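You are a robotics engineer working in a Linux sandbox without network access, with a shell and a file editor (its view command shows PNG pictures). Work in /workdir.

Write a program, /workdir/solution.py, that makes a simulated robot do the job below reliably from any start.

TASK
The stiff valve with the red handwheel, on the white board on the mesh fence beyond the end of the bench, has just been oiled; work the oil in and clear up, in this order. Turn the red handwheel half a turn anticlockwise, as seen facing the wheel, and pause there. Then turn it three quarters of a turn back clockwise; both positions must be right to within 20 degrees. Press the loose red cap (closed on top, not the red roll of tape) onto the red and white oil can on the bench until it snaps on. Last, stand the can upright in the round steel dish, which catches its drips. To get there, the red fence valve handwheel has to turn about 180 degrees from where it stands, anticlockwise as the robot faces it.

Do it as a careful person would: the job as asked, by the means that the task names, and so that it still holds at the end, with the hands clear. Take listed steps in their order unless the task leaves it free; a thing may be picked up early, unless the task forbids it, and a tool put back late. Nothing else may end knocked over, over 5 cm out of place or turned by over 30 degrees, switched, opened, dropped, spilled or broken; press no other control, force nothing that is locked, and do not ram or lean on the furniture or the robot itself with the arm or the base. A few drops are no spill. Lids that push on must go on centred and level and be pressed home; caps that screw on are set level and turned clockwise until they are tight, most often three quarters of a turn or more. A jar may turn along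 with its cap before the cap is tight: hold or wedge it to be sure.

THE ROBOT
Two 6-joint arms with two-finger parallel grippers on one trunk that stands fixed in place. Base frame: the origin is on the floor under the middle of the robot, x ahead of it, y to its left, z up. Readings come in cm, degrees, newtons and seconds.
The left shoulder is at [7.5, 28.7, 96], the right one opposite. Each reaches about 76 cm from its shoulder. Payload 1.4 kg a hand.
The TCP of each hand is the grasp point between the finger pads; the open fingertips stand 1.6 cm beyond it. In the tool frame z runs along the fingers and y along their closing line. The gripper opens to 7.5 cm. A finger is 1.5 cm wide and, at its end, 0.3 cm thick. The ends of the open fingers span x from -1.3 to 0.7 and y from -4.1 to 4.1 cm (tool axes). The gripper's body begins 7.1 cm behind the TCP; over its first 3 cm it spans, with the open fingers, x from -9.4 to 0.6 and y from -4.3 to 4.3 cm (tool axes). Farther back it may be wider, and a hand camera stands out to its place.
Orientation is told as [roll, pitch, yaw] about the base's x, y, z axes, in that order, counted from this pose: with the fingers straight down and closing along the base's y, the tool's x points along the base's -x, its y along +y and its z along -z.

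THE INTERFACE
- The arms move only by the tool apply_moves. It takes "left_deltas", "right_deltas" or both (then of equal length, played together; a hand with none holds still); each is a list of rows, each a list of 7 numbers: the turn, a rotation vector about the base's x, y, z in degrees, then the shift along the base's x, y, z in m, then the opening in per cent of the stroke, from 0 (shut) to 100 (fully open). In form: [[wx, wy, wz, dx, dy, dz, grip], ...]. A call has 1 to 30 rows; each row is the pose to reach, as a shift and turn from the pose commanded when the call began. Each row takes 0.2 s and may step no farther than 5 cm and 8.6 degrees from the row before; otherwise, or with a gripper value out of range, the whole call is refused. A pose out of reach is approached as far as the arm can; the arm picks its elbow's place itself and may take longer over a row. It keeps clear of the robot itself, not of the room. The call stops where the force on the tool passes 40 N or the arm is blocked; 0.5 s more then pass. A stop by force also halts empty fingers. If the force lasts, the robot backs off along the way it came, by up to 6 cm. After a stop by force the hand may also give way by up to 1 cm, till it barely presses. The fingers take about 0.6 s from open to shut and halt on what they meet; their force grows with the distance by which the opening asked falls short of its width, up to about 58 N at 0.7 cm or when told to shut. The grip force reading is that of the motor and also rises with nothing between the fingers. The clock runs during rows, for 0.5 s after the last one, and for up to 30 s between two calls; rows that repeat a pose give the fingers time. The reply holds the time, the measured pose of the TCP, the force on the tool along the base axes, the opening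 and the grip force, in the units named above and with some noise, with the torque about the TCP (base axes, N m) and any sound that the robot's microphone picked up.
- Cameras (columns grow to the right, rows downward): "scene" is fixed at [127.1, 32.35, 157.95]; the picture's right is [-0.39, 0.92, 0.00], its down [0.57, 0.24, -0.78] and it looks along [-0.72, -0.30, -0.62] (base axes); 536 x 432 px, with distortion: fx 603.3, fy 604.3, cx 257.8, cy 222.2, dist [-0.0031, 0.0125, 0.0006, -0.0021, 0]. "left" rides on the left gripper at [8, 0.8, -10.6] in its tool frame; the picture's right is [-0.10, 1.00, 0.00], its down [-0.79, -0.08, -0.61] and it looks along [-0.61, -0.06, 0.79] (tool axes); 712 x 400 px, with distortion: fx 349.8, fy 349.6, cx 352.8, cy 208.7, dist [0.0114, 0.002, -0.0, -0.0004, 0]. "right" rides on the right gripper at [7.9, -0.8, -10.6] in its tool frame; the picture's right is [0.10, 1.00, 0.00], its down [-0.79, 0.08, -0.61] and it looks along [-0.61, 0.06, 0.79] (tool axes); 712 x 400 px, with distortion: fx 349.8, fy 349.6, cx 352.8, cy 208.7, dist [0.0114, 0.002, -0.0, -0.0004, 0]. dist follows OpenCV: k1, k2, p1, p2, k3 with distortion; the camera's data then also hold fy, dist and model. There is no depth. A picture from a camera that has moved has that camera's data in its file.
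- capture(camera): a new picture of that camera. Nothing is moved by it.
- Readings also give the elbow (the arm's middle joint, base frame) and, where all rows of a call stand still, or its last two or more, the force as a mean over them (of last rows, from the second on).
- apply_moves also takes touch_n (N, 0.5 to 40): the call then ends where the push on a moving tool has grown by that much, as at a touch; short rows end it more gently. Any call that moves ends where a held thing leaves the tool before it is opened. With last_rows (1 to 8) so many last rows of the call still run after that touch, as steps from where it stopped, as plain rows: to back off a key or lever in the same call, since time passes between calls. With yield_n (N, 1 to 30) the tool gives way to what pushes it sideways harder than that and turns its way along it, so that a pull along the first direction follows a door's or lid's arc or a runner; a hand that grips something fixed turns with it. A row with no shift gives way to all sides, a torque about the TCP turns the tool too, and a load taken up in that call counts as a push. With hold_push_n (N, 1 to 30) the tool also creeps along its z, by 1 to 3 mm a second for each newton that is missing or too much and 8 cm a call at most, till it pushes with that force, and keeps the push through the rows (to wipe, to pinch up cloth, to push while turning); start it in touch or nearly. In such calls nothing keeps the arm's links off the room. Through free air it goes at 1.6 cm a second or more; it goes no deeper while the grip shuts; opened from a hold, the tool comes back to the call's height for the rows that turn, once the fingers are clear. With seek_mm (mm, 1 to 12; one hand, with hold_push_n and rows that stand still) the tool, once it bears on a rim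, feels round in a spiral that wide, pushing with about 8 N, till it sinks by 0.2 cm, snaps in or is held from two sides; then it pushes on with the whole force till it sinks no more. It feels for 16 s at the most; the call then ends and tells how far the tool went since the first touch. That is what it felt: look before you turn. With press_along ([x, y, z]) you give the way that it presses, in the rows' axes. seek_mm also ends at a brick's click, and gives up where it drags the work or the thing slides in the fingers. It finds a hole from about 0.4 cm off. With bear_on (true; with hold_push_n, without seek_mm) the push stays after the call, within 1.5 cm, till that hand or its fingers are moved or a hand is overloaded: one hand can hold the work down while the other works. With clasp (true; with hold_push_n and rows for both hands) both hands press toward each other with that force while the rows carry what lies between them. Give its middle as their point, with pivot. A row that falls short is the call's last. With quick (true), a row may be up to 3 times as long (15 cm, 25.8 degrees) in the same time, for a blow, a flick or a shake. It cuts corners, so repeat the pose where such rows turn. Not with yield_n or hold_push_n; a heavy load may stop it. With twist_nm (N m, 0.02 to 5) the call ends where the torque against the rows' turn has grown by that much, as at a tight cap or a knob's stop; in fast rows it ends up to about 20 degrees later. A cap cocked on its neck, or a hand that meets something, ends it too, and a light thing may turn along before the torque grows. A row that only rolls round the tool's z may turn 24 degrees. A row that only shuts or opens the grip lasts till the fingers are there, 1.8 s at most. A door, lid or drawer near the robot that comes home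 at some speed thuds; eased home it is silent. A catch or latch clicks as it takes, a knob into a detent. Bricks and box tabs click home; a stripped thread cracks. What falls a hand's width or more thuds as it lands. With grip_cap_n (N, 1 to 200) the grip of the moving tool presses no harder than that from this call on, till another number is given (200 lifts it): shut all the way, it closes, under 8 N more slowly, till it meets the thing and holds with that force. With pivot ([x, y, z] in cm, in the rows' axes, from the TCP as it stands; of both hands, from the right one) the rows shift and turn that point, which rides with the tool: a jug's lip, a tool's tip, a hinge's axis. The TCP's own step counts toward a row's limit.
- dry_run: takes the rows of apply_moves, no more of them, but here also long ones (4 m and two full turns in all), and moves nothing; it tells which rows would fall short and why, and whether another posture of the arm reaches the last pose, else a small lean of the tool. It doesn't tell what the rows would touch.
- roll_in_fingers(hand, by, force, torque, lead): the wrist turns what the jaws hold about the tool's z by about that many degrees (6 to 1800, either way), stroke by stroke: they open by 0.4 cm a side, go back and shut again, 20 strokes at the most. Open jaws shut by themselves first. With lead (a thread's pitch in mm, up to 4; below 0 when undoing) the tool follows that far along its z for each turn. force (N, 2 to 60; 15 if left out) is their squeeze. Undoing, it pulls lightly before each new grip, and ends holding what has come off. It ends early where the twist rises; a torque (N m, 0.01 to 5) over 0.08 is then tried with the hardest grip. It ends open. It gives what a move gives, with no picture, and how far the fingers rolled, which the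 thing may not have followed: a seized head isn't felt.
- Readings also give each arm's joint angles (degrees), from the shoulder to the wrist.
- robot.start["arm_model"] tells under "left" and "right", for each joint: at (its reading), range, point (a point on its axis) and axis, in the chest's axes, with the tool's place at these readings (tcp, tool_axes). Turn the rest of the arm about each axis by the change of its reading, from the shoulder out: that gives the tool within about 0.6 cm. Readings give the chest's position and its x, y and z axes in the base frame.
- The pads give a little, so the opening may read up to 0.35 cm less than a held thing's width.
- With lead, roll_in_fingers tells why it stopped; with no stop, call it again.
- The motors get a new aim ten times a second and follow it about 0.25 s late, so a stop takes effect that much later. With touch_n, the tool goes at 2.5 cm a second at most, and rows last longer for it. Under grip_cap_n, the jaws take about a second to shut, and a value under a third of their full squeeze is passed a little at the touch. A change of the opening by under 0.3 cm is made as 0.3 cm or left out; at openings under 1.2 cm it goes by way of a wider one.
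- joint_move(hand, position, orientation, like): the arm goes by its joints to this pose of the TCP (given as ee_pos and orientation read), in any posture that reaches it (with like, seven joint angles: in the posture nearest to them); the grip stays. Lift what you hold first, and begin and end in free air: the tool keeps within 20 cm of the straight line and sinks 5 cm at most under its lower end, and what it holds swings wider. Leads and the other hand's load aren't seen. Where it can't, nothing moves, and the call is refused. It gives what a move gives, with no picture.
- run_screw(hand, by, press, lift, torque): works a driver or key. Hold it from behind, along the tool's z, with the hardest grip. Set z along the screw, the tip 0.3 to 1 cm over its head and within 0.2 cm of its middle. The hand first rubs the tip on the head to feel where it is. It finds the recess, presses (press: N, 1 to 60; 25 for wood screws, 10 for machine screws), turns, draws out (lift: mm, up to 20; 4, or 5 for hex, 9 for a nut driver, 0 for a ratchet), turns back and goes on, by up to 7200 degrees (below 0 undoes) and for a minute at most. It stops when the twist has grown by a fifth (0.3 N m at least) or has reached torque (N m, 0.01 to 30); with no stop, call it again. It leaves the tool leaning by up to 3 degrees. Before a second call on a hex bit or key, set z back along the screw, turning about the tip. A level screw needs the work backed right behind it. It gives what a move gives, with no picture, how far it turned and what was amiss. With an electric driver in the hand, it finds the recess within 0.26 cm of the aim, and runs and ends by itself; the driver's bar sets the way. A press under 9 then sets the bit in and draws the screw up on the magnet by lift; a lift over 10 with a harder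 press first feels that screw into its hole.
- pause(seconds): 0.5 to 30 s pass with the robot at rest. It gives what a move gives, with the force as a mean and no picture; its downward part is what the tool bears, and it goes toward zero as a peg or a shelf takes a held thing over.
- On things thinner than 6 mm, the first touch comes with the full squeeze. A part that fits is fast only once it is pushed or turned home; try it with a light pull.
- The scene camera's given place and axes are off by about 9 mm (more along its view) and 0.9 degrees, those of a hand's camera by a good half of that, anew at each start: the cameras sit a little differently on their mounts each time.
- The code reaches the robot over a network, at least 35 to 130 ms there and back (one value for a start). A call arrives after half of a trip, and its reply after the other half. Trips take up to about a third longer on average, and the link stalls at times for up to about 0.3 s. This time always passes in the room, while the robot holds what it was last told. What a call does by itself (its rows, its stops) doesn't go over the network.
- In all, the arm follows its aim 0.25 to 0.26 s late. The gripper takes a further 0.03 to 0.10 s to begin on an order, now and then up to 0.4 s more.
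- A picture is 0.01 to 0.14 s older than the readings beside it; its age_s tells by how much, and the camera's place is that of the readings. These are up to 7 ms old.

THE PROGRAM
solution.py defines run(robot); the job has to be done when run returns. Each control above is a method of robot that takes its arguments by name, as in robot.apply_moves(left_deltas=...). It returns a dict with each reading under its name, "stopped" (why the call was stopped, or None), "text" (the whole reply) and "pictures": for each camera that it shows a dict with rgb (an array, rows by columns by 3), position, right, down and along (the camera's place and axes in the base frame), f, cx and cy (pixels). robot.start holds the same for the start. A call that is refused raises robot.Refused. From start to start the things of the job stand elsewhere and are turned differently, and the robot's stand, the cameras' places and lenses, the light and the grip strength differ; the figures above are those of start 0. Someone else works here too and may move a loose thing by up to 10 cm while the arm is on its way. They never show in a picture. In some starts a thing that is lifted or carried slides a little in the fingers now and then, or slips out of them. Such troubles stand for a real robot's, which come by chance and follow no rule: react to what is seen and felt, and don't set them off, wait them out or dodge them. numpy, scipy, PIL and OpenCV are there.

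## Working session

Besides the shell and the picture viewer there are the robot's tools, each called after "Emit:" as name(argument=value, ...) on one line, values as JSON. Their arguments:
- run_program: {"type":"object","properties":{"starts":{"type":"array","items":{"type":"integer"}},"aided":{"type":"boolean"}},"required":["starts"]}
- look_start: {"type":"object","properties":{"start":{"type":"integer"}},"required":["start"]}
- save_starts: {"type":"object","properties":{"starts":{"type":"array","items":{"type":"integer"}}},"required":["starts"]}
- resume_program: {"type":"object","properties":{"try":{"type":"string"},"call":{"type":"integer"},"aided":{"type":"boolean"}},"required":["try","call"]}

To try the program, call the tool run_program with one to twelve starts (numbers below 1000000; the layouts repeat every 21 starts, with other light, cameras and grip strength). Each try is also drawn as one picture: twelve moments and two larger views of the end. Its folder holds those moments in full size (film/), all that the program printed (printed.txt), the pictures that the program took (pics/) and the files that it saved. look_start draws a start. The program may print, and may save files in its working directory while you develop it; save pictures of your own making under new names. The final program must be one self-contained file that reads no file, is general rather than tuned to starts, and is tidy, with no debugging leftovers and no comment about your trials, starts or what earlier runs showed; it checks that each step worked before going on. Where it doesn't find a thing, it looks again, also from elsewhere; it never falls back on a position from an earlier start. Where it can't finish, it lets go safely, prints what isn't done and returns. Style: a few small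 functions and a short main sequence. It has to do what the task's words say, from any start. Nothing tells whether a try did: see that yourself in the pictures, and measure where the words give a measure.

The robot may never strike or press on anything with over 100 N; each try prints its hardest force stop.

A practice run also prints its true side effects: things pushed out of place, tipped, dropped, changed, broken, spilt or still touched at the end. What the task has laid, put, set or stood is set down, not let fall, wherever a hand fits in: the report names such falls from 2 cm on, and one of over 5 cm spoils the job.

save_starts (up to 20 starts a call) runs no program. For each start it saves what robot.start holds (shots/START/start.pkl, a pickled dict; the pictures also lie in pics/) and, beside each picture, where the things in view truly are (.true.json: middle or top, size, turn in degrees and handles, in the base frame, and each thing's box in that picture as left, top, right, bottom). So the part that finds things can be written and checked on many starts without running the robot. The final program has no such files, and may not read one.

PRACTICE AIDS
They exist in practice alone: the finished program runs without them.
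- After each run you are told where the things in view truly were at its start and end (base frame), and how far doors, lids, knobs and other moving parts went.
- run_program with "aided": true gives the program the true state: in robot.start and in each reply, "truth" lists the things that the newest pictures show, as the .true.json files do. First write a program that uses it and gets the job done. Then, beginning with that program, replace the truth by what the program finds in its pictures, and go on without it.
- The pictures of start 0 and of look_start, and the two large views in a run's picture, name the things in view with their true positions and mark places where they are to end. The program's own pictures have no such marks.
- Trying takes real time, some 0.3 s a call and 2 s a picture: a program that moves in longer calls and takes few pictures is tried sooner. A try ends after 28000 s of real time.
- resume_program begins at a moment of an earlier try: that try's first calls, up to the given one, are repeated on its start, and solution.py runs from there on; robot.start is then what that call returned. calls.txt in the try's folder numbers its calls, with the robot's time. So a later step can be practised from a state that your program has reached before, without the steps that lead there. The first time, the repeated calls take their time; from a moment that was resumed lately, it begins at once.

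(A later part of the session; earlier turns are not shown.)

View /workdir/tmp/m.png

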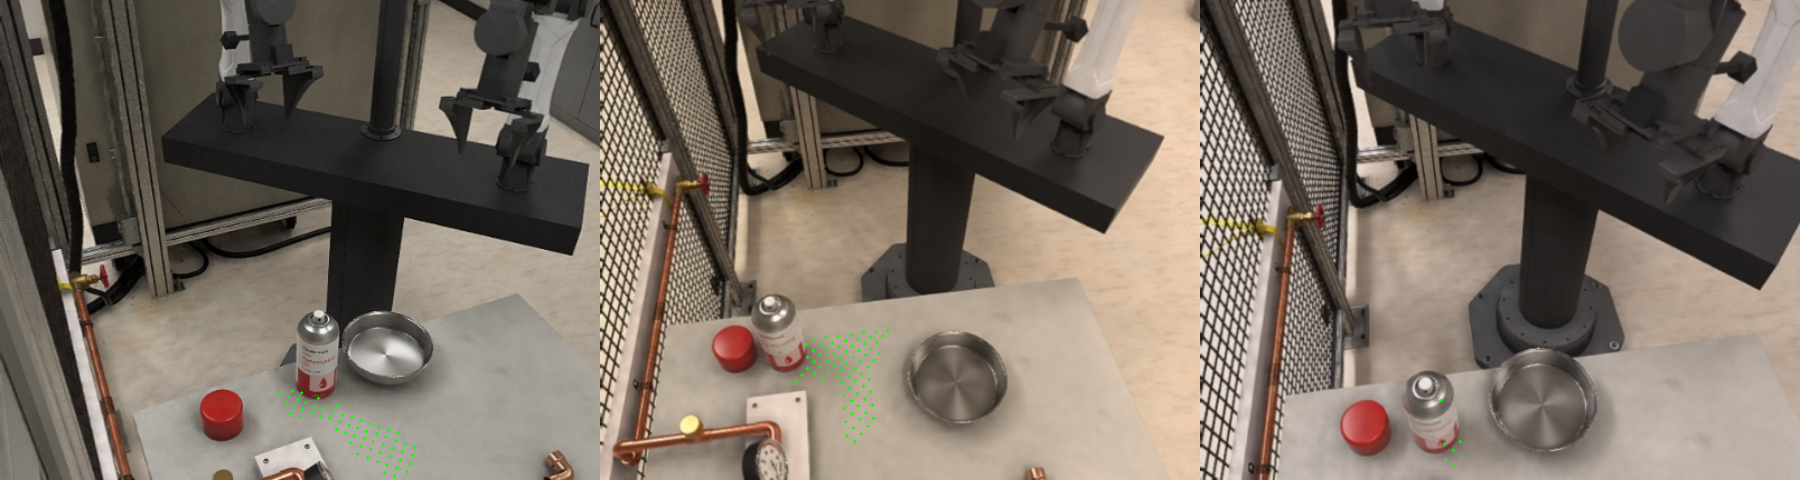

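```bash
cd /workdir; ls; ls runs; cat build.sh; wc -l src/*; cat src/1_arm.py
```

```text
__pycache__
build.sh
dev
pics
runs
shots
solution.py
src
start0
tmp
002_start1
004_start18
005_start19
006_start19
007_start10
008_start10
008_start5
008_start8
009_start10
009_start8
010_start10
011_start10
012_start10
013_start10
014_start0
014_start1
014_start11
014_start2
014_start3
014_start4
014_start5
014_start6
014_start7
014_start8
014_start9
015_start10
015_start17
015_start4
#!/bin/sh
cd /workdir
cat src/1_arm.py src/2_vision.py src/3_job.py > solution.py
for f in "$@"; do cat src/$f.py >> solution.py; done
python -m py_compile solution.py && wc -l solution.py
  190 src/1_arm.py
  373 src/2_vision.py
  429 src/3_job.py
   55 src/hooks.py
    3 src/novalve.py
 1050 total
"""Works the oil into the fence valve, snaps the cap onto the oil can and stands the can in the dish.

Lengths are in cm, angles in degrees, forces in newtons, all in the robot's base frame.
"""
from collections import namedtuple

import cv2
import numpy as np
from scipy.optimize import least_squares
from scipy.spatial.transform import Rotation

UP = np.array([0., 0., 1.])
TOOL_DOWN = np.diag([-1., 1., -1.])


class Failed(Exception):
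    """A step did not go as it should."""


# ---------------------------------------------------------------- geometry

def unit(v):
    return np.asarray(v, float) / np.linalg.norm(v)


def rotation(vector):
    return Rotation.from_rotvec(vector, degrees=True).as_matrix()


def rotvec(R):
    return Rotation.from_matrix(R).as_rotvec(degrees=True)


def bearing(v):
    return np.degrees(np.arctan2(v[1], v[0]))


def ahead(heading):
    return rotation(heading * UP)[:, 0]


def apart(a, b):
    """Distance as seen from above."""
    return np.linalg.norm((a - b)[..., :2], axis=-1)


def leaning(heading, dip):
    """Tool axes with the fingers along heading and dip below the level, the camera underneath."""
    return rotation(heading * UP) @ rotation([0, dip - 90, 0]) @ TOOL_DOWN


# ---------------------------------------------------------------- the arms

class Arm:
    """One arm with soft joints: its aim is the goal plus what friction and the load take away."""
    JOINTS = [0, 1, 3, 4, 5, 6]
    STIFFNESS = np.array([80., 80., 80., 10., 10., 10.])  # N m / rad

    def __init__(self, robot, side):
        self.robot, self.side = robot, side
        model = robot.start["arm_model"][side]
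        self.at, self.points, self.axes, limits = (
            np.array(model[key], float)[self.JOINTS] for key in ("at", "point", "axis", "range"))
        self.low, self.high = limits.T
        self.chest = np.array(robot.start["chest position"], float)
        self.base = self.chest + self.points[0]
        self.tool = np.array(model["tcp"]), Rotation.from_matrix(np.transpose(model["tool_axes"])).as_matrix()
        self.slack = np.eye(3)  # true tool axes = read tool axes @ slack
        self.opening, self.push = 100., 0.
        self.read(robot.start)
        self.restart()

    def read(self, reply):
        def reading(name):
            return np.array(reply[f"{self.side}_{name}"], float)
        self.p, self.width = reading("ee_pos"), float(reading("grip_width"))
        self.R = Rotation.from_euler("xyz", reading("orientation"), degrees=True).as_matrix() @ TOOL_DOWN
        self.q = self.solve(self.p, self.R, reading("joint angles")[self.JOINTS])[0]
        self.force = reading("contact_force")

    def restart(self):
        """Takes the measured pose as the commanded one."""
        self.told = self.p, self.R
        self.goal, self.aim, self.trim = self.q, self.q, np.zeros(6)

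    def forward(self, q):
        """TCP, tool axes and Jacobian (per radian) at the joint angles q."""
        R, t, axes, points = np.eye(3), self.chest, [], []
        for step, axis, point in zip(rotation(self.axes * (q - self.at)[:, None]), self.axes, self.points):
            axes.append(R @ axis)
            points.append(R @ point + t)
            R, t = R @ step, t + R @ (point - step @ point)
        p = R @ self.tool[0] + t
        return p, R @ self.tool[1], np.hstack([np.cross(axes, p - points), axes]).T

    def solve(self, p, R, q):
        """Joint angles nearest to a pose as read, and by how much they miss it."""
        weight = np.array([1, 1, 1, 20, 20, 20.])
        for _ in range(40):
            at, axes, jacobian = self.forward(q)
            miss, A = np.r_[p - at, np.radians(rotvec(R @ axes.T))] * weight, jacobian * weight[:, None]
            step = np.degrees(np.linalg.solve(A.T @ A + (.01 + np.linalg.norm(miss)) * np.eye(6), A.T @ miss))
            q, before = np.clip(q + step / max(1, np.abs(step).max() / 25), self.low, self.high), q
            if np.abs(q - before).max() < .01:
                break
        return q, np.linalg.norm(miss)

    def joints(self, p, R, seed=None):
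        """Joint angles that give the tool this true pose, or None."""
        if seed is None:
            seed = np.array([-bearing(p - self.base), 40, 100, 0, 90, 0])
        q, miss = self.solve(p, R @ self.slack.T, seed)
        return q if miss < .3 else None

    def pose(self):
        """The true pose that the arm is meant to have."""
        p, R, _ = self.forward(self.goal)
        return p, R @ self.slack

    def send(self, poses, **options):
        """Plays poses of the TCP as rows and returns the replies' text."""
        text = ""
        for first in range(0, len(poses), 30):
            part = poses[first:first + 30]
            rows = [[*rotvec(R @ self.told[1].T).tolist(), *((p - self.told[0]) / 100).tolist(), self.opening]
                    for p, R in part]
            reply = self.robot.apply_moves(**{f"{self.side}_deltas": rows}, **options)
            self.read(reply)
            self.told, text = part[-1], text + reply["text"]
            if reply["stopped"]:
                self.push = 0.
                self.restart()
                raise Failed(reply["stopped"])
        return text

    def follow(self, goals, speed=3.):
        """Goes through joint goals, starting and ending gently, at about speed cm a row."""
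        aims = [self.aim] + [np.clip(q + self.trim - np.degrees(self.forward(q)[2][2] / 100 * self.push / self.STIFFNESS),
                                     self.low, self.high) for q in goals]
        path = np.vstack([np.linspace(a, b, 2 + int(np.abs(b - a).max() / 3))[1:] for a, b in zip(aims, aims[1:])])
        path = np.vstack([aims[0], path])
        poses = [self.forward(q)[:2] for q in path]
        length = np.cumsum([0] + [max(np.linalg.norm(a[0] - b[0]), np.linalg.norm(rotvec(a[1] @ b[1].T)) / 1.8) + 1e-6
                                  for a, b in zip(poses, poses[1:])])
        t = np.linspace(0, 1, 2 + int(length[-1] / speed))[1:]
        stops = length[-1] * (t - np.sin(2 * np.pi * t) / (6 * np.pi))
        rows = np.transpose([np.interp(stops, length, column) for column in path.T])
        self.goal, self.aim = goals[-1], aims[-1]
        return self.send([self.forward(q)[:2] for q in rows])

    def through(self, poses, speed=3.):
        """Goes through true poses that lie close together."""
        goals = [self.goal]
        for p, R in poses:
            goals.append(self.joints(p, R, goals[-1]))
            if goals[-1] is None:
                raise Failed(f"the {self.side} arm can't reach {np.round(p)}")
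        return self.follow(goals[1:], speed)

    def swing(self, p, R):
        """Goes to a pose by the joints, through free air."""
        goal = self.joints(p, R)
        if goal is None:
            raise Failed(f"the {self.side} arm can't reach {np.round(p)}")
        self.trim = np.zeros(6)
        self.follow([goal])

    def slide(self, p, R=None, speed=2.):
        """Goes to a pose in a straight line."""
        p0, R0 = self.pose()
        turn = np.zeros(3) if R is None else rotvec(R @ R0.T)
        steps = np.linspace(0, 1, 2 + int(np.linalg.norm(p - p0) / 2 + np.linalg.norm(turn) / 6))[1:]
        return self.through([(p0 + (p - p0) * t, rotation(turn * t) @ R0) for t in steps], speed)

    def settle(self, within=.15):
        """Trims the aim till the arm has really arrived."""
        p, R, _ = self.forward(self.goal)
        for _ in range(5):
            if np.linalg.norm(p - self.p) < within and np.linalg.norm(rotvec(R @ self.R.T)) < 7 * within:
                break
            self.trim = self.trim + .75 * np.clip(self.goal - self.q, -4, 4)
            self.follow([self.goal])

    def place(self, p, R=None, within=.15, speed=2.):
        self.slide(p, R, speed)
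        self.settle(within)

    def grip(self, opening, force=200):
        self.opening = float(opening)
        self.send([self.told] * (4 if opening else 7), grip_cap_n=force)
```

```bash
cd /workdir; cat src/2_vision.py
```

```text
# ---------------------------------------------------------------- pictures

class View:
    """A picture without distortion, with the camera's place and axes (right, down, along)."""

    def __init__(self, picture):
        self.K = np.array([[picture["f"], 0, picture["cx"]], [0, picture.get("fy", picture["f"]), picture["cy"]], [0, 0, 1]])
        rgb = np.ascontiguousarray(picture["rgb"])
        maps = cv2.initUndistortRectifyMap(self.K, np.array(picture.get("dist", np.zeros(5)), float), None, self.K,
                                           rgb.shape[1::-1], cv2.CV_32FC1)
        self.rgb = cv2.remap(rgb, *maps, cv2.INTER_LINEAR, borderMode=cv2.BORDER_REPLICATE).astype(np.float32)
        self.grey = self.rgb.mean(2)
        self.place = np.array(picture["position"], float)
        self.axes = Rotation.from_matrix(np.c_[picture["right"], picture["down"], picture["along"]]).as_matrix()
        self.hidden = np.ones(self.grey.shape, bool)
        self.hidden[4:-4, 4:-4] = False
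        white = np.median(self.rgb[self.grey >= np.median(self.grey)], 0)
        r, g, b = cv2.split(cv2.GaussianBlur(self.rgb, (0, 0), .8) * (white[1] / white))
        self.red = (r - g - 1.5 * np.maximum(g - b, 0)) / (r + 12) > .25

    def pixels(self, points):
        c = (points - self.place) @ (self.axes @ self.K.T)
        return np.clip(c[..., :2] / np.maximum(c[..., 2:], 1e-3), -2000, 2000)

    def rays(self, pixels):
        return np.insert(np.asarray(pixels, float), 2, 1, -1) @ np.linalg.inv(self.K).T @ self.axes.T

    def on_plane(self, pixels, point, normal=UP):
        rays = self.rays(pixels)
        return self.place + rays * ((point - self.place) @ normal / (rays @ normal))[..., None]

    def covered(self, points):
        """The pixels that the convex body with these corners covers."""
        mask = np.zeros(self.grey.shape, np.uint8)
        cv2.fillConvexPoly(mask, cv2.convexHull(self.pixels(points).round().astype(np.int32)), 1)
        return mask > 0

    def edges(self, blur, hidden=False):
        """For each pixel, the doubled direction of the gradient as a vector no longer than 1."""
        image = cv2.GaussianBlur(np.sqrt(self.rgb + 5), (0, 0), blur)
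        gx, gy = cv2.Sobel(image, -1, 1, 0) / 8, cv2.Sobel(image, -1, 0, 1) / 8
        xx, yy, xy = (gx * gx).mean(2), (gy * gy).mean(2), (gx * gy).mean(2)
        scale = cv2.dilate(xx + yy, np.ones((int(2 * blur) * 2 + 1,) * 2)) + (.1 / blur) ** 2
        return np.dstack([xx - yy, 2 * xy]) * (~(self.hidden | hidden) / scale)[..., None]

    def red_blobs(self):
        red = cv2.morphologyEx((self.red & ~self.hidden).astype(np.uint8), cv2.MORPH_OPEN, np.ones((3, 3)))
        count, labels, stats, _ = cv2.connectedComponentsWithStats(red)
        return [labels == i for i in range(1, count) if stats[i, cv2.CC_STAT_AREA] >= 100]

    def outline(self, blob):
        """Sub-pixel points on a blob's outer edge, where it isn't hidden."""
        contours = cv2.findContours(blob.astype(np.uint8), cv2.RETR_EXTERNAL, cv2.CHAIN_APPROX_NONE)[0]
        points = max(contours, key=len)[:, 0].astype(float)
        along = np.roll(points, -3, 0) - np.roll(points, 3, 0)
        across = along[:, ::-1] * [-1, 1] / (np.linalg.norm(along, axis=1, keepdims=True) + 1e-6)
        steps = np.arange(-3.5, 3.6, .25)
        probes = points[:, None] + across[:, None] * steps[:, None]
        colours = sample(cv2.GaussianBlur((self.rgb / 64) ** 2.2, (0, 0), .7), probes)
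        slope = np.linalg.norm(colours[:, 4:] - colours[:, :-4], axis=2) ** 4 + 1e-15
        points += across * (slope @ steps[2:-2] / slope.sum(1))[:, None]
        return points[sample(~self.hidden, probes).min(1) > .99]


def sample(image, pixels):
    """The image's values at an n x m array of pixels; 0 outside it."""
    image, pixels = image.astype(np.float32), pixels.astype(np.float32)
    return np.concatenate([cv2.remap(image, pixels[i:i + 30000], None, cv2.INTER_LINEAR)
                           for i in range(0, len(pixels), 30000)])


def grown(mask, pixels):
    return cv2.dilate(mask.astype(np.uint8), np.ones((2 * pixels + 1,) * 2)) > 0


def grid(middle, half, step):
    ticks = [m + step * np.arange(-int(h / step), int(h / step) + 1) for m, h in zip(middle, half)]
    return np.stack(np.meshgrid(*ticks, indexing="ij"), -1)


def room_axes(view, headings):
    """The three directions that most straight lines of the picture follow, starting from level guesses."""
    lines = cv2.createLineSegmentDetector().detect((255 * (view.grey / 255) ** .6).astype(np.uint8))[0].reshape(-1, 2, 2)
    length = np.linalg.norm(lines[:, 0] - lines[:, 1], axis=1)
    lines, weight = lines[length > 9], np.minimum(length[length > 9], 80)
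    normals = np.cross(view.rays(lines[:, 0]), view.rays(lines[:, 1]))
    normals /= np.linalg.norm(normals, axis=1, keepdims=True)

    def refined(axes):
        for width in np.radians([5, 5, 4, 4, 3, 3, 2, 2, 1.5, 1.5, 1, 1, 1]):
            nearest = axes.T[np.abs(normals @ axes).argmin(1)]
            miss, A = (normals * nearest).sum(1), np.cross(nearest, normals)
            w = weight * np.exp(-.5 * (miss / width) ** 2)
            axes = rotation(np.degrees(np.linalg.solve(A.T @ (A * w[:, None]) + 5 * np.eye(3), -A.T @ (w * miss)))) @ axes
        return w.sum() * (axes[2, 2] > np.cos(np.radians(12))), axes

    return max((refined(rotation(h * UP)) for h in headings), key=lambda fit: fit[0])[1]


def fingertip(grey, guess):
    """The topmost pixel of the dark finger that stands under the guessed pixel."""
    u, v = np.round(guess).astype(int)
    box = cv2.GaussianBlur(grey, (0, 0), .7)[v - 40:v + 75, u - 60:u + 60]
    finger = np.percentile(box[-20:], 20)
    dark = (box < finger + .3 * (np.median(box[:35]) - finger)).astype(np.uint8)
    dark = cv2.morphologyEx(dark, cv2.MORPH_OPEN, cv2.getStructuringElement(cv2.MORPH_ELLIPSE, (5, 5)))
    labels = cv2.connectedComponents(dark)[1]
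    y, x = np.nonzero(labels == np.bincount(labels[-20:][dark[-20:] > 0], minlength=2).argmax())
    return (u - 60 + x[y < y.min() + 4].mean(), v - 40 + y.min()) if len(y) else guess


class Hand(Arm):
    """An arm with its camera, whose pictures are levelled by the room's lines and tied to the fingertips."""
    TIPS = np.array([[.65, -3.88, 1.5], [.65, 3.88, 1.5]])
    FINGER = np.array([(.75, 0, 1.55), (.75, .35, 1.55), (-.3, 0, 1.6), (-1.4, 0, .3), (.9, 0, -6.5),
                       (.9, 2.2, -6.5), (-8, 0, -6.5), (-8, 2.2, -6.5), (-3, 2.9, -4.5)])
    RAIL = np.array([(x, y, z) for x in (.9, -5) for y in (-6, 6) for z in (-6.2, -9)])

    def __init__(self, robot, side, room):
        super().__init__(robot, side)
        self.room = room
        view = View(robot.start["pictures"][side])
        self.backdrops = [view.grey]
        self.tcp_in_camera = (self.p - view.place) @ view.axes
        self.bias = np.zeros(3)  # from where a survey puts things to where this hand finds them
        self.origin = None  # the pose in which it took what it holds

    def holds(self):
        return self.opening == 0 and 6 < self.width < 6.9

    def calibrate(self, view):
        """Finds the TCP from the open fingertips, which alone stay dark in all pictures."""
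        self.backdrops.append(view.grey)
        tips = self.p + self.TIPS @ self.R.T
        seen = [fingertip(np.max(self.backdrops, 0), guess) for guess in view.pixels(tips)]
        fit = least_squares(lambda shift: (view.pixels(tips + shift) - seen).ravel(), np.zeros(3))
        if np.abs(fit.fun).max() < 3.5 and np.linalg.norm(fit.x) < 1.8:
            self.tcp_in_camera = (self.p + fit.x - view.place) @ view.axes

    def look(self):
        return self.levelled(View(self.robot.capture(camera=self.side)["pictures"][self.side]))

    def levelled(self, view):
        if len(self.backdrops) < 4 and self.width > 7.4:
            self.calibrate(view)
        turn = rotation(self.room * UP) @ room_axes(view, self.room + np.array([-4, 0, 4])).T
        if np.linalg.norm(rotvec(turn)) < 12:
            self.slack = self.R.T @ turn @ self.R
        view.tool = self.R @ self.slack
        view.axes = view.tool @ self.R.T @ view.axes
        view.place = self.p - view.axes @ self.tcp_in_camera
        finger = self.FINGER + [0, self.width / 2, 0]
        for part in (finger, finger * [1, -1, 1], self.RAIL):
            view.hidden |= grown(view.covered(self.p + part @ view.tool.T), 4)
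        return view


# ---------------------------------------------------------------- finding the things

BENCH = 72.  # height of its top
CAP_HEIGHT, CAP_ON_CAN, CAN_HEIGHT, CAN_RADIUS = 4.6, 15.3, 16.2, 3.3  # CAP_ON_CAN: cap's middle over the can's foot
DISH_HEIGHT, DISH_RADIUS = 4.2, 7.35
CAP_SHAPE = np.vstack([[r * ahead(a) + (h - CAP_HEIGHT / 2) * UP for a in np.arange(0, 360, 7.5)]
                       for r, h in [(3.3, 0), (3.3, 4.25), (3.2, 4.48), (2.95, 4.57)]])
CAN_DOME = [(3.3, 12.85), (3.22, 13.25), (3.05, 13.7), (2.8, 14.1), (2.42, 14.55), (1.97, 14.88)]

Wheel = namedtuple("Wheel", "middle axis lobes match")
Cap = namedtuple("Cap", "middle axes match")


def fit_wheel(view, blob, axis):
    """Fits a six-lobed wheel on a level axis; lobes is their angle, anticlockwise as one faces it."""
    edge = view.outline(blob)
    if len(edge) < 40 or (view.rays(edge) @ axis).min() < .25:
        return None
    right = np.cross(axis, UP)
    flat = (view.on_plane(edge, view.place + axis, axis) - view.place) @ (right + 1j * UP)
    slant = flat.mean()

    def misses(x):
        z = flat * x[2] - x[0] - 1j * x[1]
        angle, thickness = 6 * (np.angle(z) - x[3]), .25 * np.abs((z.conj() * slant).real / z)
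        return np.abs(z) - thickness - 2.31 * (1 + .081 * np.cos(angle) + .024 * np.cos(2 * angle))

    distance = 2.31 / np.abs(flat - slant).mean()
    start, pixel = [slant.real * distance, slant.imag * distance, distance], distance * (1 + abs(slant) ** 2) / view.K[0, 0]
    fit = min((least_squares(misses, start + [angle], loss="cauchy", f_scale=2 * pixel, max_nfev=30)
               for angle in np.radians([0, 20, 40])), key=lambda fit: fit.cost)
    x, y, distance, angle = fit.x
    middle = view.place + x * right + y * UP + distance * axis
    close = np.abs(fit.fun) < min(.05 + 1.2 * pixel, .25)
    sectors = set(np.angle(flat * distance - x - 1j * y, deg=True)[close] // 15)
    red_hub = sample(view.red, view.pixels(middle + CAP_SHAPE[None, :48] * .15)).mean()
    return Wheel(middle, axis, np.degrees(angle), len(sectors) / 24 * close.mean() * (red_hub < .7))


def find_wheel(view, axes, base):
    """The red handwheel within an arm's length of base, or None."""
    fits = [fit_wheel(view, blob, axis) for blob in view.red_blobs() for axis in axes]
    fits = [w for w in fits if w and w.match > .45 and np.linalg.norm(w.middle - base) < 80]
    return max(fits, key=lambda w: w.match, default=None)


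def fit_cap(view, blob, middle, axes, free):
    """Fits the cap to a red blob; free tells which of x, y, z and its two tilts may change."""
    edge = view.outline(blob)[::2]
    if len(edge) < 12:
        return None

    def pose(x):
        change = np.zeros(6)
        change[free] = x
        return middle + change[:3], axes @ rotation(change[3:])

    def corners(x):
        at, turned = pose(x)
        return at + CAP_SHAPE @ turned.T

    def misses(x):
        pixels = view.pixels(corners(x))
        hull = pixels[cv2.convexHull(pixels.astype(np.float32), returnPoints=False)[:, 0]]
        out = (np.roll(hull, -1, 0) - hull)[:, ::-1] * [1, -1]
        out /= np.linalg.norm(out, axis=1, keepdims=True) + 1e-9
        return np.r_[(edge @ out.T - (hull * out).sum(1)).max(1), .25 * x]

    x = np.zeros(len(free))
    for scale in (10, 3, 1):
        x = least_squares(misses, x, loss="cauchy", f_scale=scale, max_nfev=20).x
    drawn = view.covered(corners(x)) & ~view.hidden
    return Cap(*pose(x), (drawn & blob).sum() / (drawn | blob).sum() * (np.abs(misses(x)) < 2).mean())


def cap_near(view, middle, axes=np.eye(3), tilts=False):
    """The cap in a close view, about where it is expected, or None."""
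    expected = view.covered(middle + CAP_SHAPE @ axes.T)
    blob = max(view.red_blobs(), key=lambda blob: (blob & expected).sum(), default=None)
    if blob is None or not (blob & expected).any():
        return None
    cap = fit_cap(view, blob, middle, axes, [0, 1, 2, 3, 4] if tilts else [0, 1, 2])
    return cap if cap and cap.match > .5 else None


def caps_at(view, height):
    """All red blobs that look like an upright cap with its middle at this height."""
    for blob in view.red_blobs():
        middle = view.on_plane(np.argwhere(blob).mean(0)[::-1], height * UP)
        if (middle - view.place) @ view.axes[:, 2] > 8 and np.linalg.norm(middle[:2]) < 95:
            cap = fit_cap(view, blob, middle, np.eye(3), [0, 1])
            if cap and cap.match > .5:
                yield cap


def ring(radius, height, first, last, count):
    """Line pieces of a turned thing: radius, height, angle from the eye's side, and their rates."""
    return lambda eye: [(radius, height, a, 0, 0, 1) for a in np.radians(np.linspace(first, last, count))]


def spokes(radius, height):
    return lambda eye: [(radius, height, a, 1, 0, 0) for a in np.radians(np.arange(0, 360, 30))]


def flanks(profile, step):
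    """The pieces of a turned profile's two outlines, for an eye at (distance, height)."""
    def pieces(eye):
        for (r0, h0), (r1, h1) in zip(profile, profile[1:]):
            count = int(np.hypot(r1 - r0, h1 - h0) / step) + 1
            for t in (np.arange(count) + .5) / count:
                r, h = r0 + (r1 - r0) * t, h0 + (h1 - h0) * t
                cosine = (r + (r0 - r1) / (h1 - h0) * (h - eye[1])) / eye[0]
                angle, shows = np.arccos(np.clip(cosine, -1, 1)), np.abs(cosine) < 1
                yield from ((r, h, side * angle, (r1 - r0) * shows, (h1 - h0) * shows, 0) for side in (-1, 1))
    return pieces


CAN_TOP = [flanks([(3.3, 8), (3.3, 12.85)], 1), flanks(CAN_DOME, .4), ring(3.3, 12.85, -70, 70, 17),
           flanks([(1.68, 14.95), (1.68, 15.2)], .15), flanks([(.8, 15.3), (.8, 16.1)], .3)]
CAN_LINES = CAN_TOP + [flanks([(3.3, .5), (3.3, 8)], 1), ring(3.27, .05, -70, 70, 9), ring(3.3, 1.3, -70, 70, 5)]
DISH_LINES = [ring(DISH_RADIUS, 4.15, -175, 175, 36), ring(6.65, .35, 115, 245, 12), spokes(1.5, .3), spokes(2.8, .3)]


def line_pixels(view, lines, feet):
    """Where the lines of a turned thing on each of these feet show, and their directions there."""
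    to_eye = view.place - feet
    eye = np.linalg.norm(to_eye[:, :2], axis=1), to_eye[:, 2]
    r, h, a, dr, dh, da = np.transpose([np.broadcast_arrays(*piece, eye[0])[:6] for line in lines for piece in line(eye)], (1, 2, 0))
    a = a + np.arctan2(to_eye[:, 1:2], to_eye[:, :1])
    c, s = np.cos(a), np.sin(a)
    points = feet[:, None] + np.stack([r * c, r * s, h], -1)
    pixels = view.pixels(points)
    return pixels, view.pixels(points + .01 * np.stack([dr * c - da * s, dr * s + da * c, dh], -1)) - pixels


def line_match(view, edges, lines, feet):
    pixels, along = line_pixels(view, lines, feet)
    along = (along @ [1, 1j]) ** 2
    return -(sample(edges, pixels) @ [1, -1j] * along / (np.abs(along) + 1e-12)).real.mean(1)


def can_match(view, feet):
    """How well the can's lines, and the red band at its foot, fit on each of these feet."""
    band, label, bench = (sample(view.red & ~view.hidden, line_pixels(view, [ring(r, h, -55, 55, 9)], feet)[0]).mean(1)
                          for r, h in ((3.3, .6), (3.3, 3.2), (4.3, 0)))
    return line_match(view, view.edges(1.3), CAN_LINES, feet) * band * (1 - label ** 2) * (1 - bench) - .02


def dish_match(view, feet):
    return line_match(view, view.edges(1.7), DISH_LINES, feet) - .1


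def fused(sightings):
    """One place from (view, place, weight) sightings, each surer across its line of sight than along it."""
    A, b = np.zeros((3, 3)), np.zeros(3)
    for view, place, weight in sightings:
        sight = ahead(bearing(place - view.place))
        trust = weight * (np.eye(3) - .8 * np.outer(sight, sight))
        A, b = A + trust, b + trust @ place
    return np.linalg.solve(A, b)


def locate(views, match, least):
    """The one spot on the bench that the views together support, or None."""
    feet = grid([56, 20, BENCH], [28, 42, 0], .5)[:, :, 0]
    maps = [np.maximum(match(view, feet.reshape(-1, 3)), 0).reshape(feet.shape[:2]) for view in views]
    support = sum(cv2.dilate(m, np.ones((7, 7))) for m in maps)
    best = (support + .3 * cv2.blur(sum(maps), (5, 5))).argmax()
    off = apart(feet, feet.reshape(-1, 3)[best])
    if support.max() < max(least, 1.5 * support[off > 7].max()):
        return None
    near = off < 3
    return fused((view, feet[near][m[near].argmax()], m[near].max()) for view, m in zip(views, maps))


def locate_cap(views, heights):
    """The middle of the upright cap, at one of these heights, or None."""
    seen = [(view, cap.middle, cap.match ** 2) for view in views for height in heights for cap in caps_at(view, height)]
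    groups = [[other for other in seen if np.linalg.norm(other[1] - one[1]) < 4] for one in seen]
    best = max(groups, key=lambda group: sum(weight for _, _, weight in group), default=[])
    return fused(best) if sum(weight for _, _, weight in best) > .5 else None


def bench_edge(views, spot, outward):
    """A point of the first long straight edge that lies this way from a spot on the bench, or None."""
    steps, along = np.arange(4, 30, .25), np.cross(outward, UP)
    points = spot + steps[:, None, None] * outward + np.arange(-8, 8.5, .5)[:, None] * along
    support = 0
    for view in views:
        pixels = view.pixels(points)
        way = ((view.pixels(points + .01 * along) - pixels) @ [1, 1j]) ** 2
        match = -(sample(view.edges(1.3), pixels) @ [1, -1j] * way / (np.abs(way) + 1e-12)).real.mean(1)
        support = support + cv2.dilate(np.maximum(match - .2, 0), np.ones((7, 1)))[:, 0]
    return spot + (steps[support > .5].min() + 1) * outward if support.max() > .5 else None


def bare(views, points):
    """Which of these n x m points of the bench's top show as plain surface in some view."""
    plain = False
    for view in views:
        image = cv2.GaussianBlur(np.log(view.grey + 10), (0, 0), 1.2)
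        busy = np.hypot(cv2.Sobel(image, -1, 1, 0), cv2.Sobel(image, -1, 0, 1)) > .2
        plain = plain | (sample(~grown(busy | view.hidden | view.red, 2), view.pixels(points)) > .9)
    return plain


def can_near(view, foot, within):
    """The can's foot, from its top in a close view, or None."""
    per_pixel, red = np.linalg.norm(foot + 13 * UP - view.place) / view.K[0, 0], grown(view.red, 3)
    for blur, half, step in ((3, within, 4 * per_pixel), (1.5, 8 * per_pixel, 1.6 * per_pixel), (1, 2.4 * per_pixel, .6 * per_pixel)):
        feet = grid(foot, [half] * 3, step).reshape(-1, 3)
        match = line_match(view, view.edges(blur, red), CAN_TOP, feet)
        foot = feet[match.argmax()]
    return foot if match.max() > .2 else None
```

```bash
cd /workdir; cat src/3_job.py
```

```text
# ---------------------------------------------------------------- the workplace

LOOKOUTS = {  # TCP, heading and dip of poses from which a hand's camera sees the fence or the bench
    "fence": [([30, -26, 96], -35, 80), ([28, -30, 92], -50, 65), ([30, -22, 92], -20, 68)],
    "left": [([32, 26, 106], -12, 70), ([42, 36, 104], -30, 72), ([40, 14, 106], 5, 76)],
    "right": [([35, -10, 105], 50, 60), ([50, -14, 103], 70, 66), ([32, -8, 103], 35, 64)],
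}


def lookout(hand, name, turn=0):
    p, heading, dip = LOOKOUTS[name][turn % len(LOOKOUTS[name])]
    hand.swing(np.array(p, float), leaning(heading, dip))


class Cell:
    """The two hands, and where the cap's middle and the feet of can and dish were last seen."""

    def __init__(self, robot):
        self.robot = robot
        self.room = bearing(room_axes(View(robot.start["pictures"]["scene"]), range(0, 90, 10))[:, 0])
        self.directions = [ahead(self.room + turn) for turn in (0, 90, 180, 270)]
        self.left, self.right = self.hands = [Hand(robot, side, self.room) for side in ("left", "right")]
        self.cap = self.can = self.dish = None
        self.edges = []  # of the bench: a point and the way out

    def views(self):
        scene = View(self.robot.capture(camera="scene")["pictures"]["scene"])
        scene.axes = rotation(self.room * UP) @ room_axes(scene, [self.room]).T @ scene.axes
        return [scene] + [hand.look() for hand in self.hands]

    def find(self, name, views):
        if name == "cap":
            return locate_cap(views, [BENCH + CAP_HEIGHT / 2, BENCH + CAP_ON_CAN])
        return locate(views, can_match, .12) if name == "can" else locate(views, dish_match, .2)

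    def survey(self, *names):
        """Looks from one pair of lookouts after another till it has seen all these things."""
        views = []
        for turn in range(3):
            for hand in self.hands:
                lookout(hand, hand.side, turn)
            views += self.views()
            found = {name: self.find(name, views) for name in names}
            missing = [name for name in names if found[name] is None]
            if not missing:
                vars(self).update(found)
                return views
        raise Failed(f"the {missing[0]} is not to be seen")

    def moved(self, *names):
        """Looks without moving; notes and tells if one of these things is seen somewhere else."""
        views = self.views()
        for name in names:
            place = self.find(name, views)
            if place is not None and apart(place, getattr(self, name)) > 2.5:
                setattr(self, name, place)
                return True
        return False

    def measure_bench(self, views):
        spot = np.r_[self.cap[:2], BENCH]
        edges = [(bench_edge(views, spot, way), way) for way in self.directions if way @ spot < -20]
        self.edges = [edge for edge in edges if edge[0] is not None] or self.edges


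# ---------------------------------------------------------------- the valve

def wheel_pose(wheel, roll, back=0.):
    """The tool at the wheel, rolled clockwise about its axis; it comes from above, as the arm can't hold it level."""
    R = rotation(wheel.axis * (roll - 12)) @ leaning(bearing(wheel.axis), 43)
    return wheel.middle + R @ [.3, 0, .8 - back], R


def roll_about(hand, wheel, first, last):
    hand.through([wheel_pose(wheel, roll) for roll in np.linspace(first, last, 2 + int(abs(last - first) / 5))])


def see_wheel(hand, wheel):
    for _ in range(3):
        seen = find_wheel(hand.look(), [wheel.axis], hand.base)
        if seen and np.linalg.norm(seen.middle - wheel.middle) < 7:
            return seen
        hand.slide(hand.pose()[0] - hand.R[:, 2])
    raise Failed("the handwheel is lost from sight")


def approach_wheel(cell):
    hand = cell.right
    for turn in range(3):
        lookout(hand, "fence", turn)
        wheel = find_wheel(hand.look(), cell.directions, hand.base)
        if wheel:
            break
    else:
        raise Failed("the handwheel is not to be seen")
    hand.swing(wheel_pose(wheel, 0, 10)[0] + 10 * UP, leaning(bearing(wheel.axis), 58))
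    for back in (9, 4):
        hand.place(*wheel_pose(wheel, 0, back), within=.5)
        wheel = see_wheel(hand, wheel)
    hand.place(*wheel_pose(wheel, 0), within=.3)
    return see_wheel(hand, wheel)


def turn_wheel(hand, wheel, angle):
    """Turns the wheel anticlockwise in strokes short enough to follow its lobes; returns it and what is left."""
    for _ in range(16):
        if abs(angle) < 5:
            return wheel, angle
        stroke = angle / np.ceil(abs(angle) / 50) + 2 * np.sign(angle)
        roll_about(hand, wheel, 0, stroke / 2)
        hand.settle(.3)
        hand.grip(0)
        end = -stroke / 2 if 4.4 < hand.width < 5.6 else stroke / 2
        roll_about(hand, wheel, stroke / 2, end)
        hand.grip(100)
        roll_about(hand, wheel, end, 0)
        before, wheel = wheel, see_wheel(hand, wheel)
        angle -= (wheel.lobes - before.lobes - .55 * stroke + 30) % 60 - 30 + .55 * stroke
    raise Failed("the handwheel doesn't follow the hand")


def work_valve(cell):
    hand, wheel, short = cell.right, approach_wheel(cell), 0.
    for angle in (180, -270):
        wheel, short = turn_wheel(hand, wheel, angle + short)
        hand.read(cell.robot.pause(seconds=3))
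    hand.slide(*wheel_pose(wheel, 0, 9))
    hand.slide(wheel_pose(wheel, 0, 10)[0] + 12 * UP, leaning(bearing(wheel.axis), 58))
    return True


# ---------------------------------------------------------------- grasping

def box(low, high):
    return np.stack(np.meshgrid(*[np.linspace(a, b, 2 + int((b - a) / 2)) for a, b in zip(low, high)]), -1).reshape(-1, 3)


HAND_SHAPE = np.vstack([box((-1.3, -4.3, -1), (.7, 4.3, 1.6)), box((-4, -5.3, -4), (.8, 5.3, -1)),
                        box((-8, -6.3, -7), (.9, 6.3, -4)), box((-9.4, -4.3, -26), (.6, 4.3, -7)),
                        box((0, -2, -15), (6, 2, -12)),
                        [(x, y, z) for x, z in ((9.7, -9.3), (6.3, -11.9), (11.1, -11.2), (7.8, -13.8)) for y in (-3, 0, 3)]])
Grasp = namedtuple("Grasp", "heading dip offset")  # offset: from the thing's middle to the TCP
CAP_GRIPS = [(height, dip) for height in (.4, .9, 1.4) for dip in range(50, 7, -3)]
PRESS_GRIPS = [(.5, dip) for dip in range(60, 29, -3)]
CAN_GRIPS = [(-4, dip) for dip in (25, 21, 17)]  # heights count from where the cap's middle is or will be
HIGH = BENCH + 23  # a hand this high passes over everything


def clearance(cell, points, posts):
    """The gap between these points and the bench or the posts (foot, radius, height)."""
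    gaps = points[:, 2] - BENCH
    for spot, outward in cell.edges:
        gaps = np.maximum(gaps, (points - spot) @ outward - .7)
    for foot, radius, height in posts:
        gaps = np.minimum(gaps, np.maximum(apart(points, foot) - radius - 1.3, points[:, 2] - foot[2] - height - .5))
    return gaps.min()


def plan_grasp(cell, hand, middle, grips, posts=(), spare=.8, headings=None):
    """The best of these grips that is clear of the bench and the posts and in reach with some to spare, or None."""
    options, straight = [], bearing(middle - hand.base)
    for heading in headings or straight + np.arange(-30, 41, 10):
        way = ahead(heading)
        for height, dip in grips:
            R, offset = leaning(heading, dip), height * UP - .3 * way
            points = middle + offset + HAND_SHAPE @ R.T
            gap = clearance(cell, np.vstack([points, points - 4 * way + .5 * UP]), posts)
            if gap > .5:
                options.append((min(gap, 2) + dip / 8 - abs(heading - straight) / 25 - height, Grasp(heading, dip, offset)))
    for _, grasp in sorted(options, key=lambda option: -option[0]):
        p, way = middle + grasp.offset, ahead(grasp.heading)
        stations = p + spare * ahead(straight), p + spare * ahead(straight) + 2 * UP, p - 4 * way, np.r_[(p - 4 * way)[:2], HIGH]
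        if all(hand.joints(station, leaning(grasp.heading, grasp.dip)) is not None for station in stations):
            return grasp
    return None


def see_cap(hand, middle):
    cap = cap_near(hand.look(), middle)
    if cap is None or np.linalg.norm(cap.middle - middle) > 4:
        raise Failed("the cap is not where it was")
    return cap.middle


def see_can(hand, top):
    foot = can_near(hand.look(), top - CAP_ON_CAN * UP, 2.2)
    if foot is None:
        raise Failed("the can is not where it was")
    return foot + CAP_ON_CAN * UP


def take(cell, hand, middle, grasp, grips, see, watched):
    """Comes down behind a thing, moves in by sight and grips it."""
    way, R, guess = ahead(grasp.heading), leaning(grasp.heading, grasp.dip), middle
    hand.swing(np.r_[(middle + grasp.offset - 4.5 * way)[:2], HIGH], R)
    if cell.moved(*watched):
        raise Failed("things have been moved")
    hand.place(middle + grasp.offset - 5.5 * way + 2.5 * UP, R, within=.5)
    middle = see(hand, middle)
    hand.bias += middle - guess
    grips = [grip for grip in grips if grip[1] <= grasp.dip]
    grasp = plan_grasp(cell, hand, middle * [1, 1, 0] + guess[2] * UP, grips, spare=.3, headings=[grasp.heading])
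    if grasp is None:
        raise Failed(f"the {hand.side} hand can't get there")
    R = leaning(grasp.heading, grasp.dip)
    hand.place(middle + grasp.offset - 4 * way + .5 * UP, R, within=.2)
    hand.place(see(hand, middle) + grasp.offset, R, speed=1)
    hand.grip(0, force=45)
    if not hand.holds():
        raise Failed("the grip missed")
    hand.origin = hand.pose()


def sink(hand, most):
    """Lowers the hand step by step till what it holds bears on something."""
    p, lag = hand.pose()[0], hand.p[2] - hand.pose()[0][2]
    for depth in np.arange(.4, most, .4):
        hand.slide(p - depth * UP)
        if hand.p[2] - p[2] + depth - lag > .65:
            return hand.slide(np.r_[p[:2], hand.p[2] - .3])
    raise Failed("nothing is felt underneath")


def set_down(hand, p, R):
    """Moves what the hand holds over p, lowers it till it stands and lets go."""
    hand.slide(np.r_[p[:2], hand.pose()[0][2]], R)
    hand.place(p + 1.5 * UP, within=.3, speed=1)
    sink(hand, 4.5)
    withdraw(hand)


def withdraw(hand):
    """Opens the hand, draws it back and raises it over everything on the bench."""
    if hand.push:
        hand.push, hand.trim = 0., np.zeros(6)
        hand.follow([hand.q])
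    hand.grip(100)
    p, R = hand.pose()
    p = p - 4.5 * ahead(bearing(R[:, 2])) + UP
    hand.slide(p, speed=1.5)
    hand.slide(p + max(HIGH - p[2], 0) * UP)


# ---------------------------------------------------------------- the can

def lift_can(cell, capped, height):
    hand, top = cell.left, cell.can + CAP_ON_CAN * UP + cell.left.bias * [1, 1, 0]
    posts = [(cell.dish, DISH_RADIUS, DISH_HEIGHT)] if apart(cell.can, cell.dish) > 5 else []
    grasp = plan_grasp(cell, hand, top, CAN_GRIPS, posts)
    if grasp is None:
        raise Failed("the left hand can't get at the can")
    take(cell, hand, top, grasp, CAN_GRIPS, see_cap if capped else see_can, ["can"])
    p = hand.pose()[0]
    hand.push = -2.5
    hand.place(p + 1.5 * UP, within=.4, speed=1)
    hand.place(p + height * UP, within=.4, speed=1.5)


def can_pose(cell, foot):
    """The pose in which the left hand's can stands on this foot."""
    hand, (p, R) = cell.left, cell.left.origin
    R = rotation((bearing(foot - hand.base) - bearing(R[:, 2])) * UP) @ R
    return foot + hand.bias * [1, 1, 0] + (p[2] - BENCH) * UP - .3 * ahead(bearing(R[:, 2])), R


def free_spots(cell, views):
    """Bare places on the bench that the can could be moved to, the nearest first."""
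    spots = grid(cell.can, [18, 18, 0], 1.5).reshape(-1, 3)
    discs = spots[:, None] + [r * ahead(a) for r in (1.5, 3, 4.3) for a in range(0, 360, 20)]
    free = (bare(views, discs) | (apart(discs, cell.can) < CAN_RADIUS + 1.5)).mean(1) > .93
    free &= (apart(spots, cell.dish) > 13) & (apart(spots, cell.cap) > 10) & (apart(spots, cell.can) > 3)
    for spot, outward in cell.edges:
        free &= (spot - spots) @ outward > 5.5
    for t in np.arange(.2, 1, .2):
        between = cell.can + t * (spots - cell.can)
        free &= (apart(between, cell.dish) > 12) & (apart(between, cell.cap) > min(8, apart(cell.can, cell.cap)))
    return sorted(spots[free & (apart(spots, cell.left.base) < 66)], key=lambda spot: apart(spot, cell.can))


# ---------------------------------------------------------------- the cap

def plan_capping(cell, views):
    """A hand, its grasp of the cap, and the spot that the can must first be moved to, if any."""
    spots = [None] + free_spots(cell, views)[:150]
    for spare, hand in ((s, h) for s in (.8, -.2, -1.2) for h in cell.hands):
        cap = cell.cap + hand.bias * [1, 1, 0]
        if plan_grasp(cell, hand, cap, CAP_GRIPS, spare=spare) is None:
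            continue
        for spot in spots[:1] + spots[1::3]:
            can, radius = (cell.can, CAN_RADIUS) if spot is None else (spot, CAN_RADIUS + 1.8)
            can, way = can + hand.bias * [1, 1, 0], bearing(can - hand.base)
            dips = {dip for dip in range(8, 51, 3) if all(
                hand.joints(can + spare * ahead(way) + height * UP, leaning(way, dip)) is not None for height in (15.5, 21))}
            posts = [(can, radius, CAN_HEIGHT), (cell.dish, DISH_RADIUS, DISH_HEIGHT)]
            grasp = plan_grasp(cell, hand, cap, [grip for grip in CAP_GRIPS if grip[1] in dips], posts, spare)
            if grasp:
                return hand, grasp, spot
    raise Failed("no hand can get at the cap")


def cap_in_hand(hand, view, held):
    """The gripped cap in the tool's axes, starting from how it was held before."""
    cap = cap_near(view, hand.p + view.tool @ held.middle, view.tool @ held.axes, tilts=True)
    if cap is None:
        raise Failed("the cap is not in the hand")
    return Cap(view.tool.T @ (cap.middle - hand.p), view.tool.T @ cap.axes, cap.match) if cap.match > .75 else held


def cap_pose(hand, held, middle):
    """The tool pose that holds the cap level with its middle here."""
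    R = hand.pose()[1]
    R = rotation(np.degrees(np.cross(R @ held.axes[:, 2], UP))) @ R
    R = rotation((bearing(middle - hand.base) - bearing(R[:, 2])) * UP) @ R
    return middle - R @ held.middle, R


def seat_cap(cell, hand):
    """Carries the gripped cap over the can and lowers it on, centred and level."""
    p, R = hand.pose()
    hand.slide(p + 2 * UP)
    hand.slide(np.r_[(p - 4 * ahead(bearing(R[:, 2])))[:2], HIGH])
    held = cap_in_hand(hand, hand.look(), Cap(R.T @ [0, 0, -.9], R.T, 0))
    sighting = 14 - 12 * np.arcsin(R[2, 2])  # the height from which the can shows under the cap
    for _ in range(3):
        can = cell.can + hand.bias * [1, 1, 0]
        behind = can - 10 * ahead(bearing(can - hand.base))
        hand.slide(*cap_pose(hand, held, behind + 22 * UP))
        if not cell.moved("can"):
            break
    hand.place(*cap_pose(hand, held, behind + sighting * UP), within=.5)
    can = see_can(hand, can + CAP_ON_CAN * UP) - CAP_ON_CAN * UP
    hand.slide(*cap_pose(hand, held, behind + 20.5 * UP))
    for height in (20, 17.6, 16.6):
        hand.place(*cap_pose(hand, held, can + height * UP), speed=1.2)
        view = hand.look()
        held, seen = cap_in_hand(hand, view, held), can_near(view, can, .8)
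        can = can if seen is None else seen
    hand.place(*cap_pose(hand, held, can + 16.3 * UP))
    sink(hand, 3.5)
    hand.origin = None


def press(hand):
    """Pushes straight down, harder and harder, and tells whether the cap was heard to snap on."""
    (p, R), heard = hand.pose(), ""
    while "snap" not in heard and hand.push < 24 and np.abs(hand.aim - hand.q).max() < 12 and apart(hand.p, p) < 1.2:
        hand.push += 2
        goal = hand.joints(np.r_[p[:2], hand.p[2]], R, hand.goal)
        hand.trim = hand.trim + .3 * (goal - hand.q)
        heard = hand.follow([goal], speed=1)
    hand.push = 0.
    hand.follow([hand.joints(p, R, hand.goal)])
    return "snap" in heard


# ---------------------------------------------------------------- the steps: each tells whether its end is reached

def cap_can(cell):
    views, hand = cell.survey("cap", "can", "dish"), cell.left
    if cell.cap[2] > BENCH + 10:
        cap = cell.cap + hand.bias * [1, 1, 0]
        take(cell, hand, cap, plan_grasp(cell, hand, cap, PRESS_GRIPS), PRESS_GRIPS, see_cap, ["can"])
        hand.origin = None
    else:
        cell.measure_bench(views)
        hand, grasp, spot = plan_capping(cell, views)
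        if spot is not None:
            lift_can(cell, False, 2)
            set_down(cell.left, *can_pose(cell, spot))
            return False
        take(cell, hand, cell.cap + hand.bias * [1, 1, 0], grasp, CAP_GRIPS, see_cap, ["cap", "can"])
        seat_cap(cell, hand)
    snapped = hand.pose()[1][2, 2] < -.55 and press(hand)
    withdraw(hand)
    return snapped


def stand_in_dish(cell):
    cell.survey("cap", "dish")
    if cell.cap[2] < BENCH + 10:
        raise Failed("the cap has come off")
    cell.can = cell.cap - CAP_ON_CAN * UP
    if apart(cell.can, cell.dish) < 4:
        return True
    lift_can(cell, True, 7)
    hand = cell.left
    for _ in range(3):
        p, R = can_pose(cell, cell.dish)
        hand.slide(p + 7 * UP, R)
        if not cell.moved("dish"):
            break
    set_down(hand, p + .3 * UP, R)
    return False


def let_go(cell):
    """Puts back whatever a hand still holds, and takes the hands away."""
    for hand in cell.hands:
        try:
            if hand.holds() and hand.origin:
                hand.slide(hand.pose()[0] + (7 if hand.push else HIGH - hand.p[2]) * UP)
                set_down(hand, *hand.origin)
            elif hand.p[2] < HIGH - 2 or hand.opening < 100:
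                withdraw(hand)
        except Failed as why:
            print(f"The {hand.side} hand is not clear: {why}.")


def persist(cell, step):
    for _ in range(8):
        try:
            if step(cell):
                return True
        except Failed as why:
            print(f"Starting over: {why}.")
            let_go(cell)
    return False


def run(robot):
    cell = Cell(robot)
    steps = [("turning the handwheel", work_valve), ("capping the can", cap_can), ("standing the can in the dish", stand_in_dish)]
    for done, (_, step) in enumerate(steps):
        if not persist(cell, step):
            print("Not done:", ", ".join(name for name, _ in steps[done:]))
            return
    print("All done.")
```

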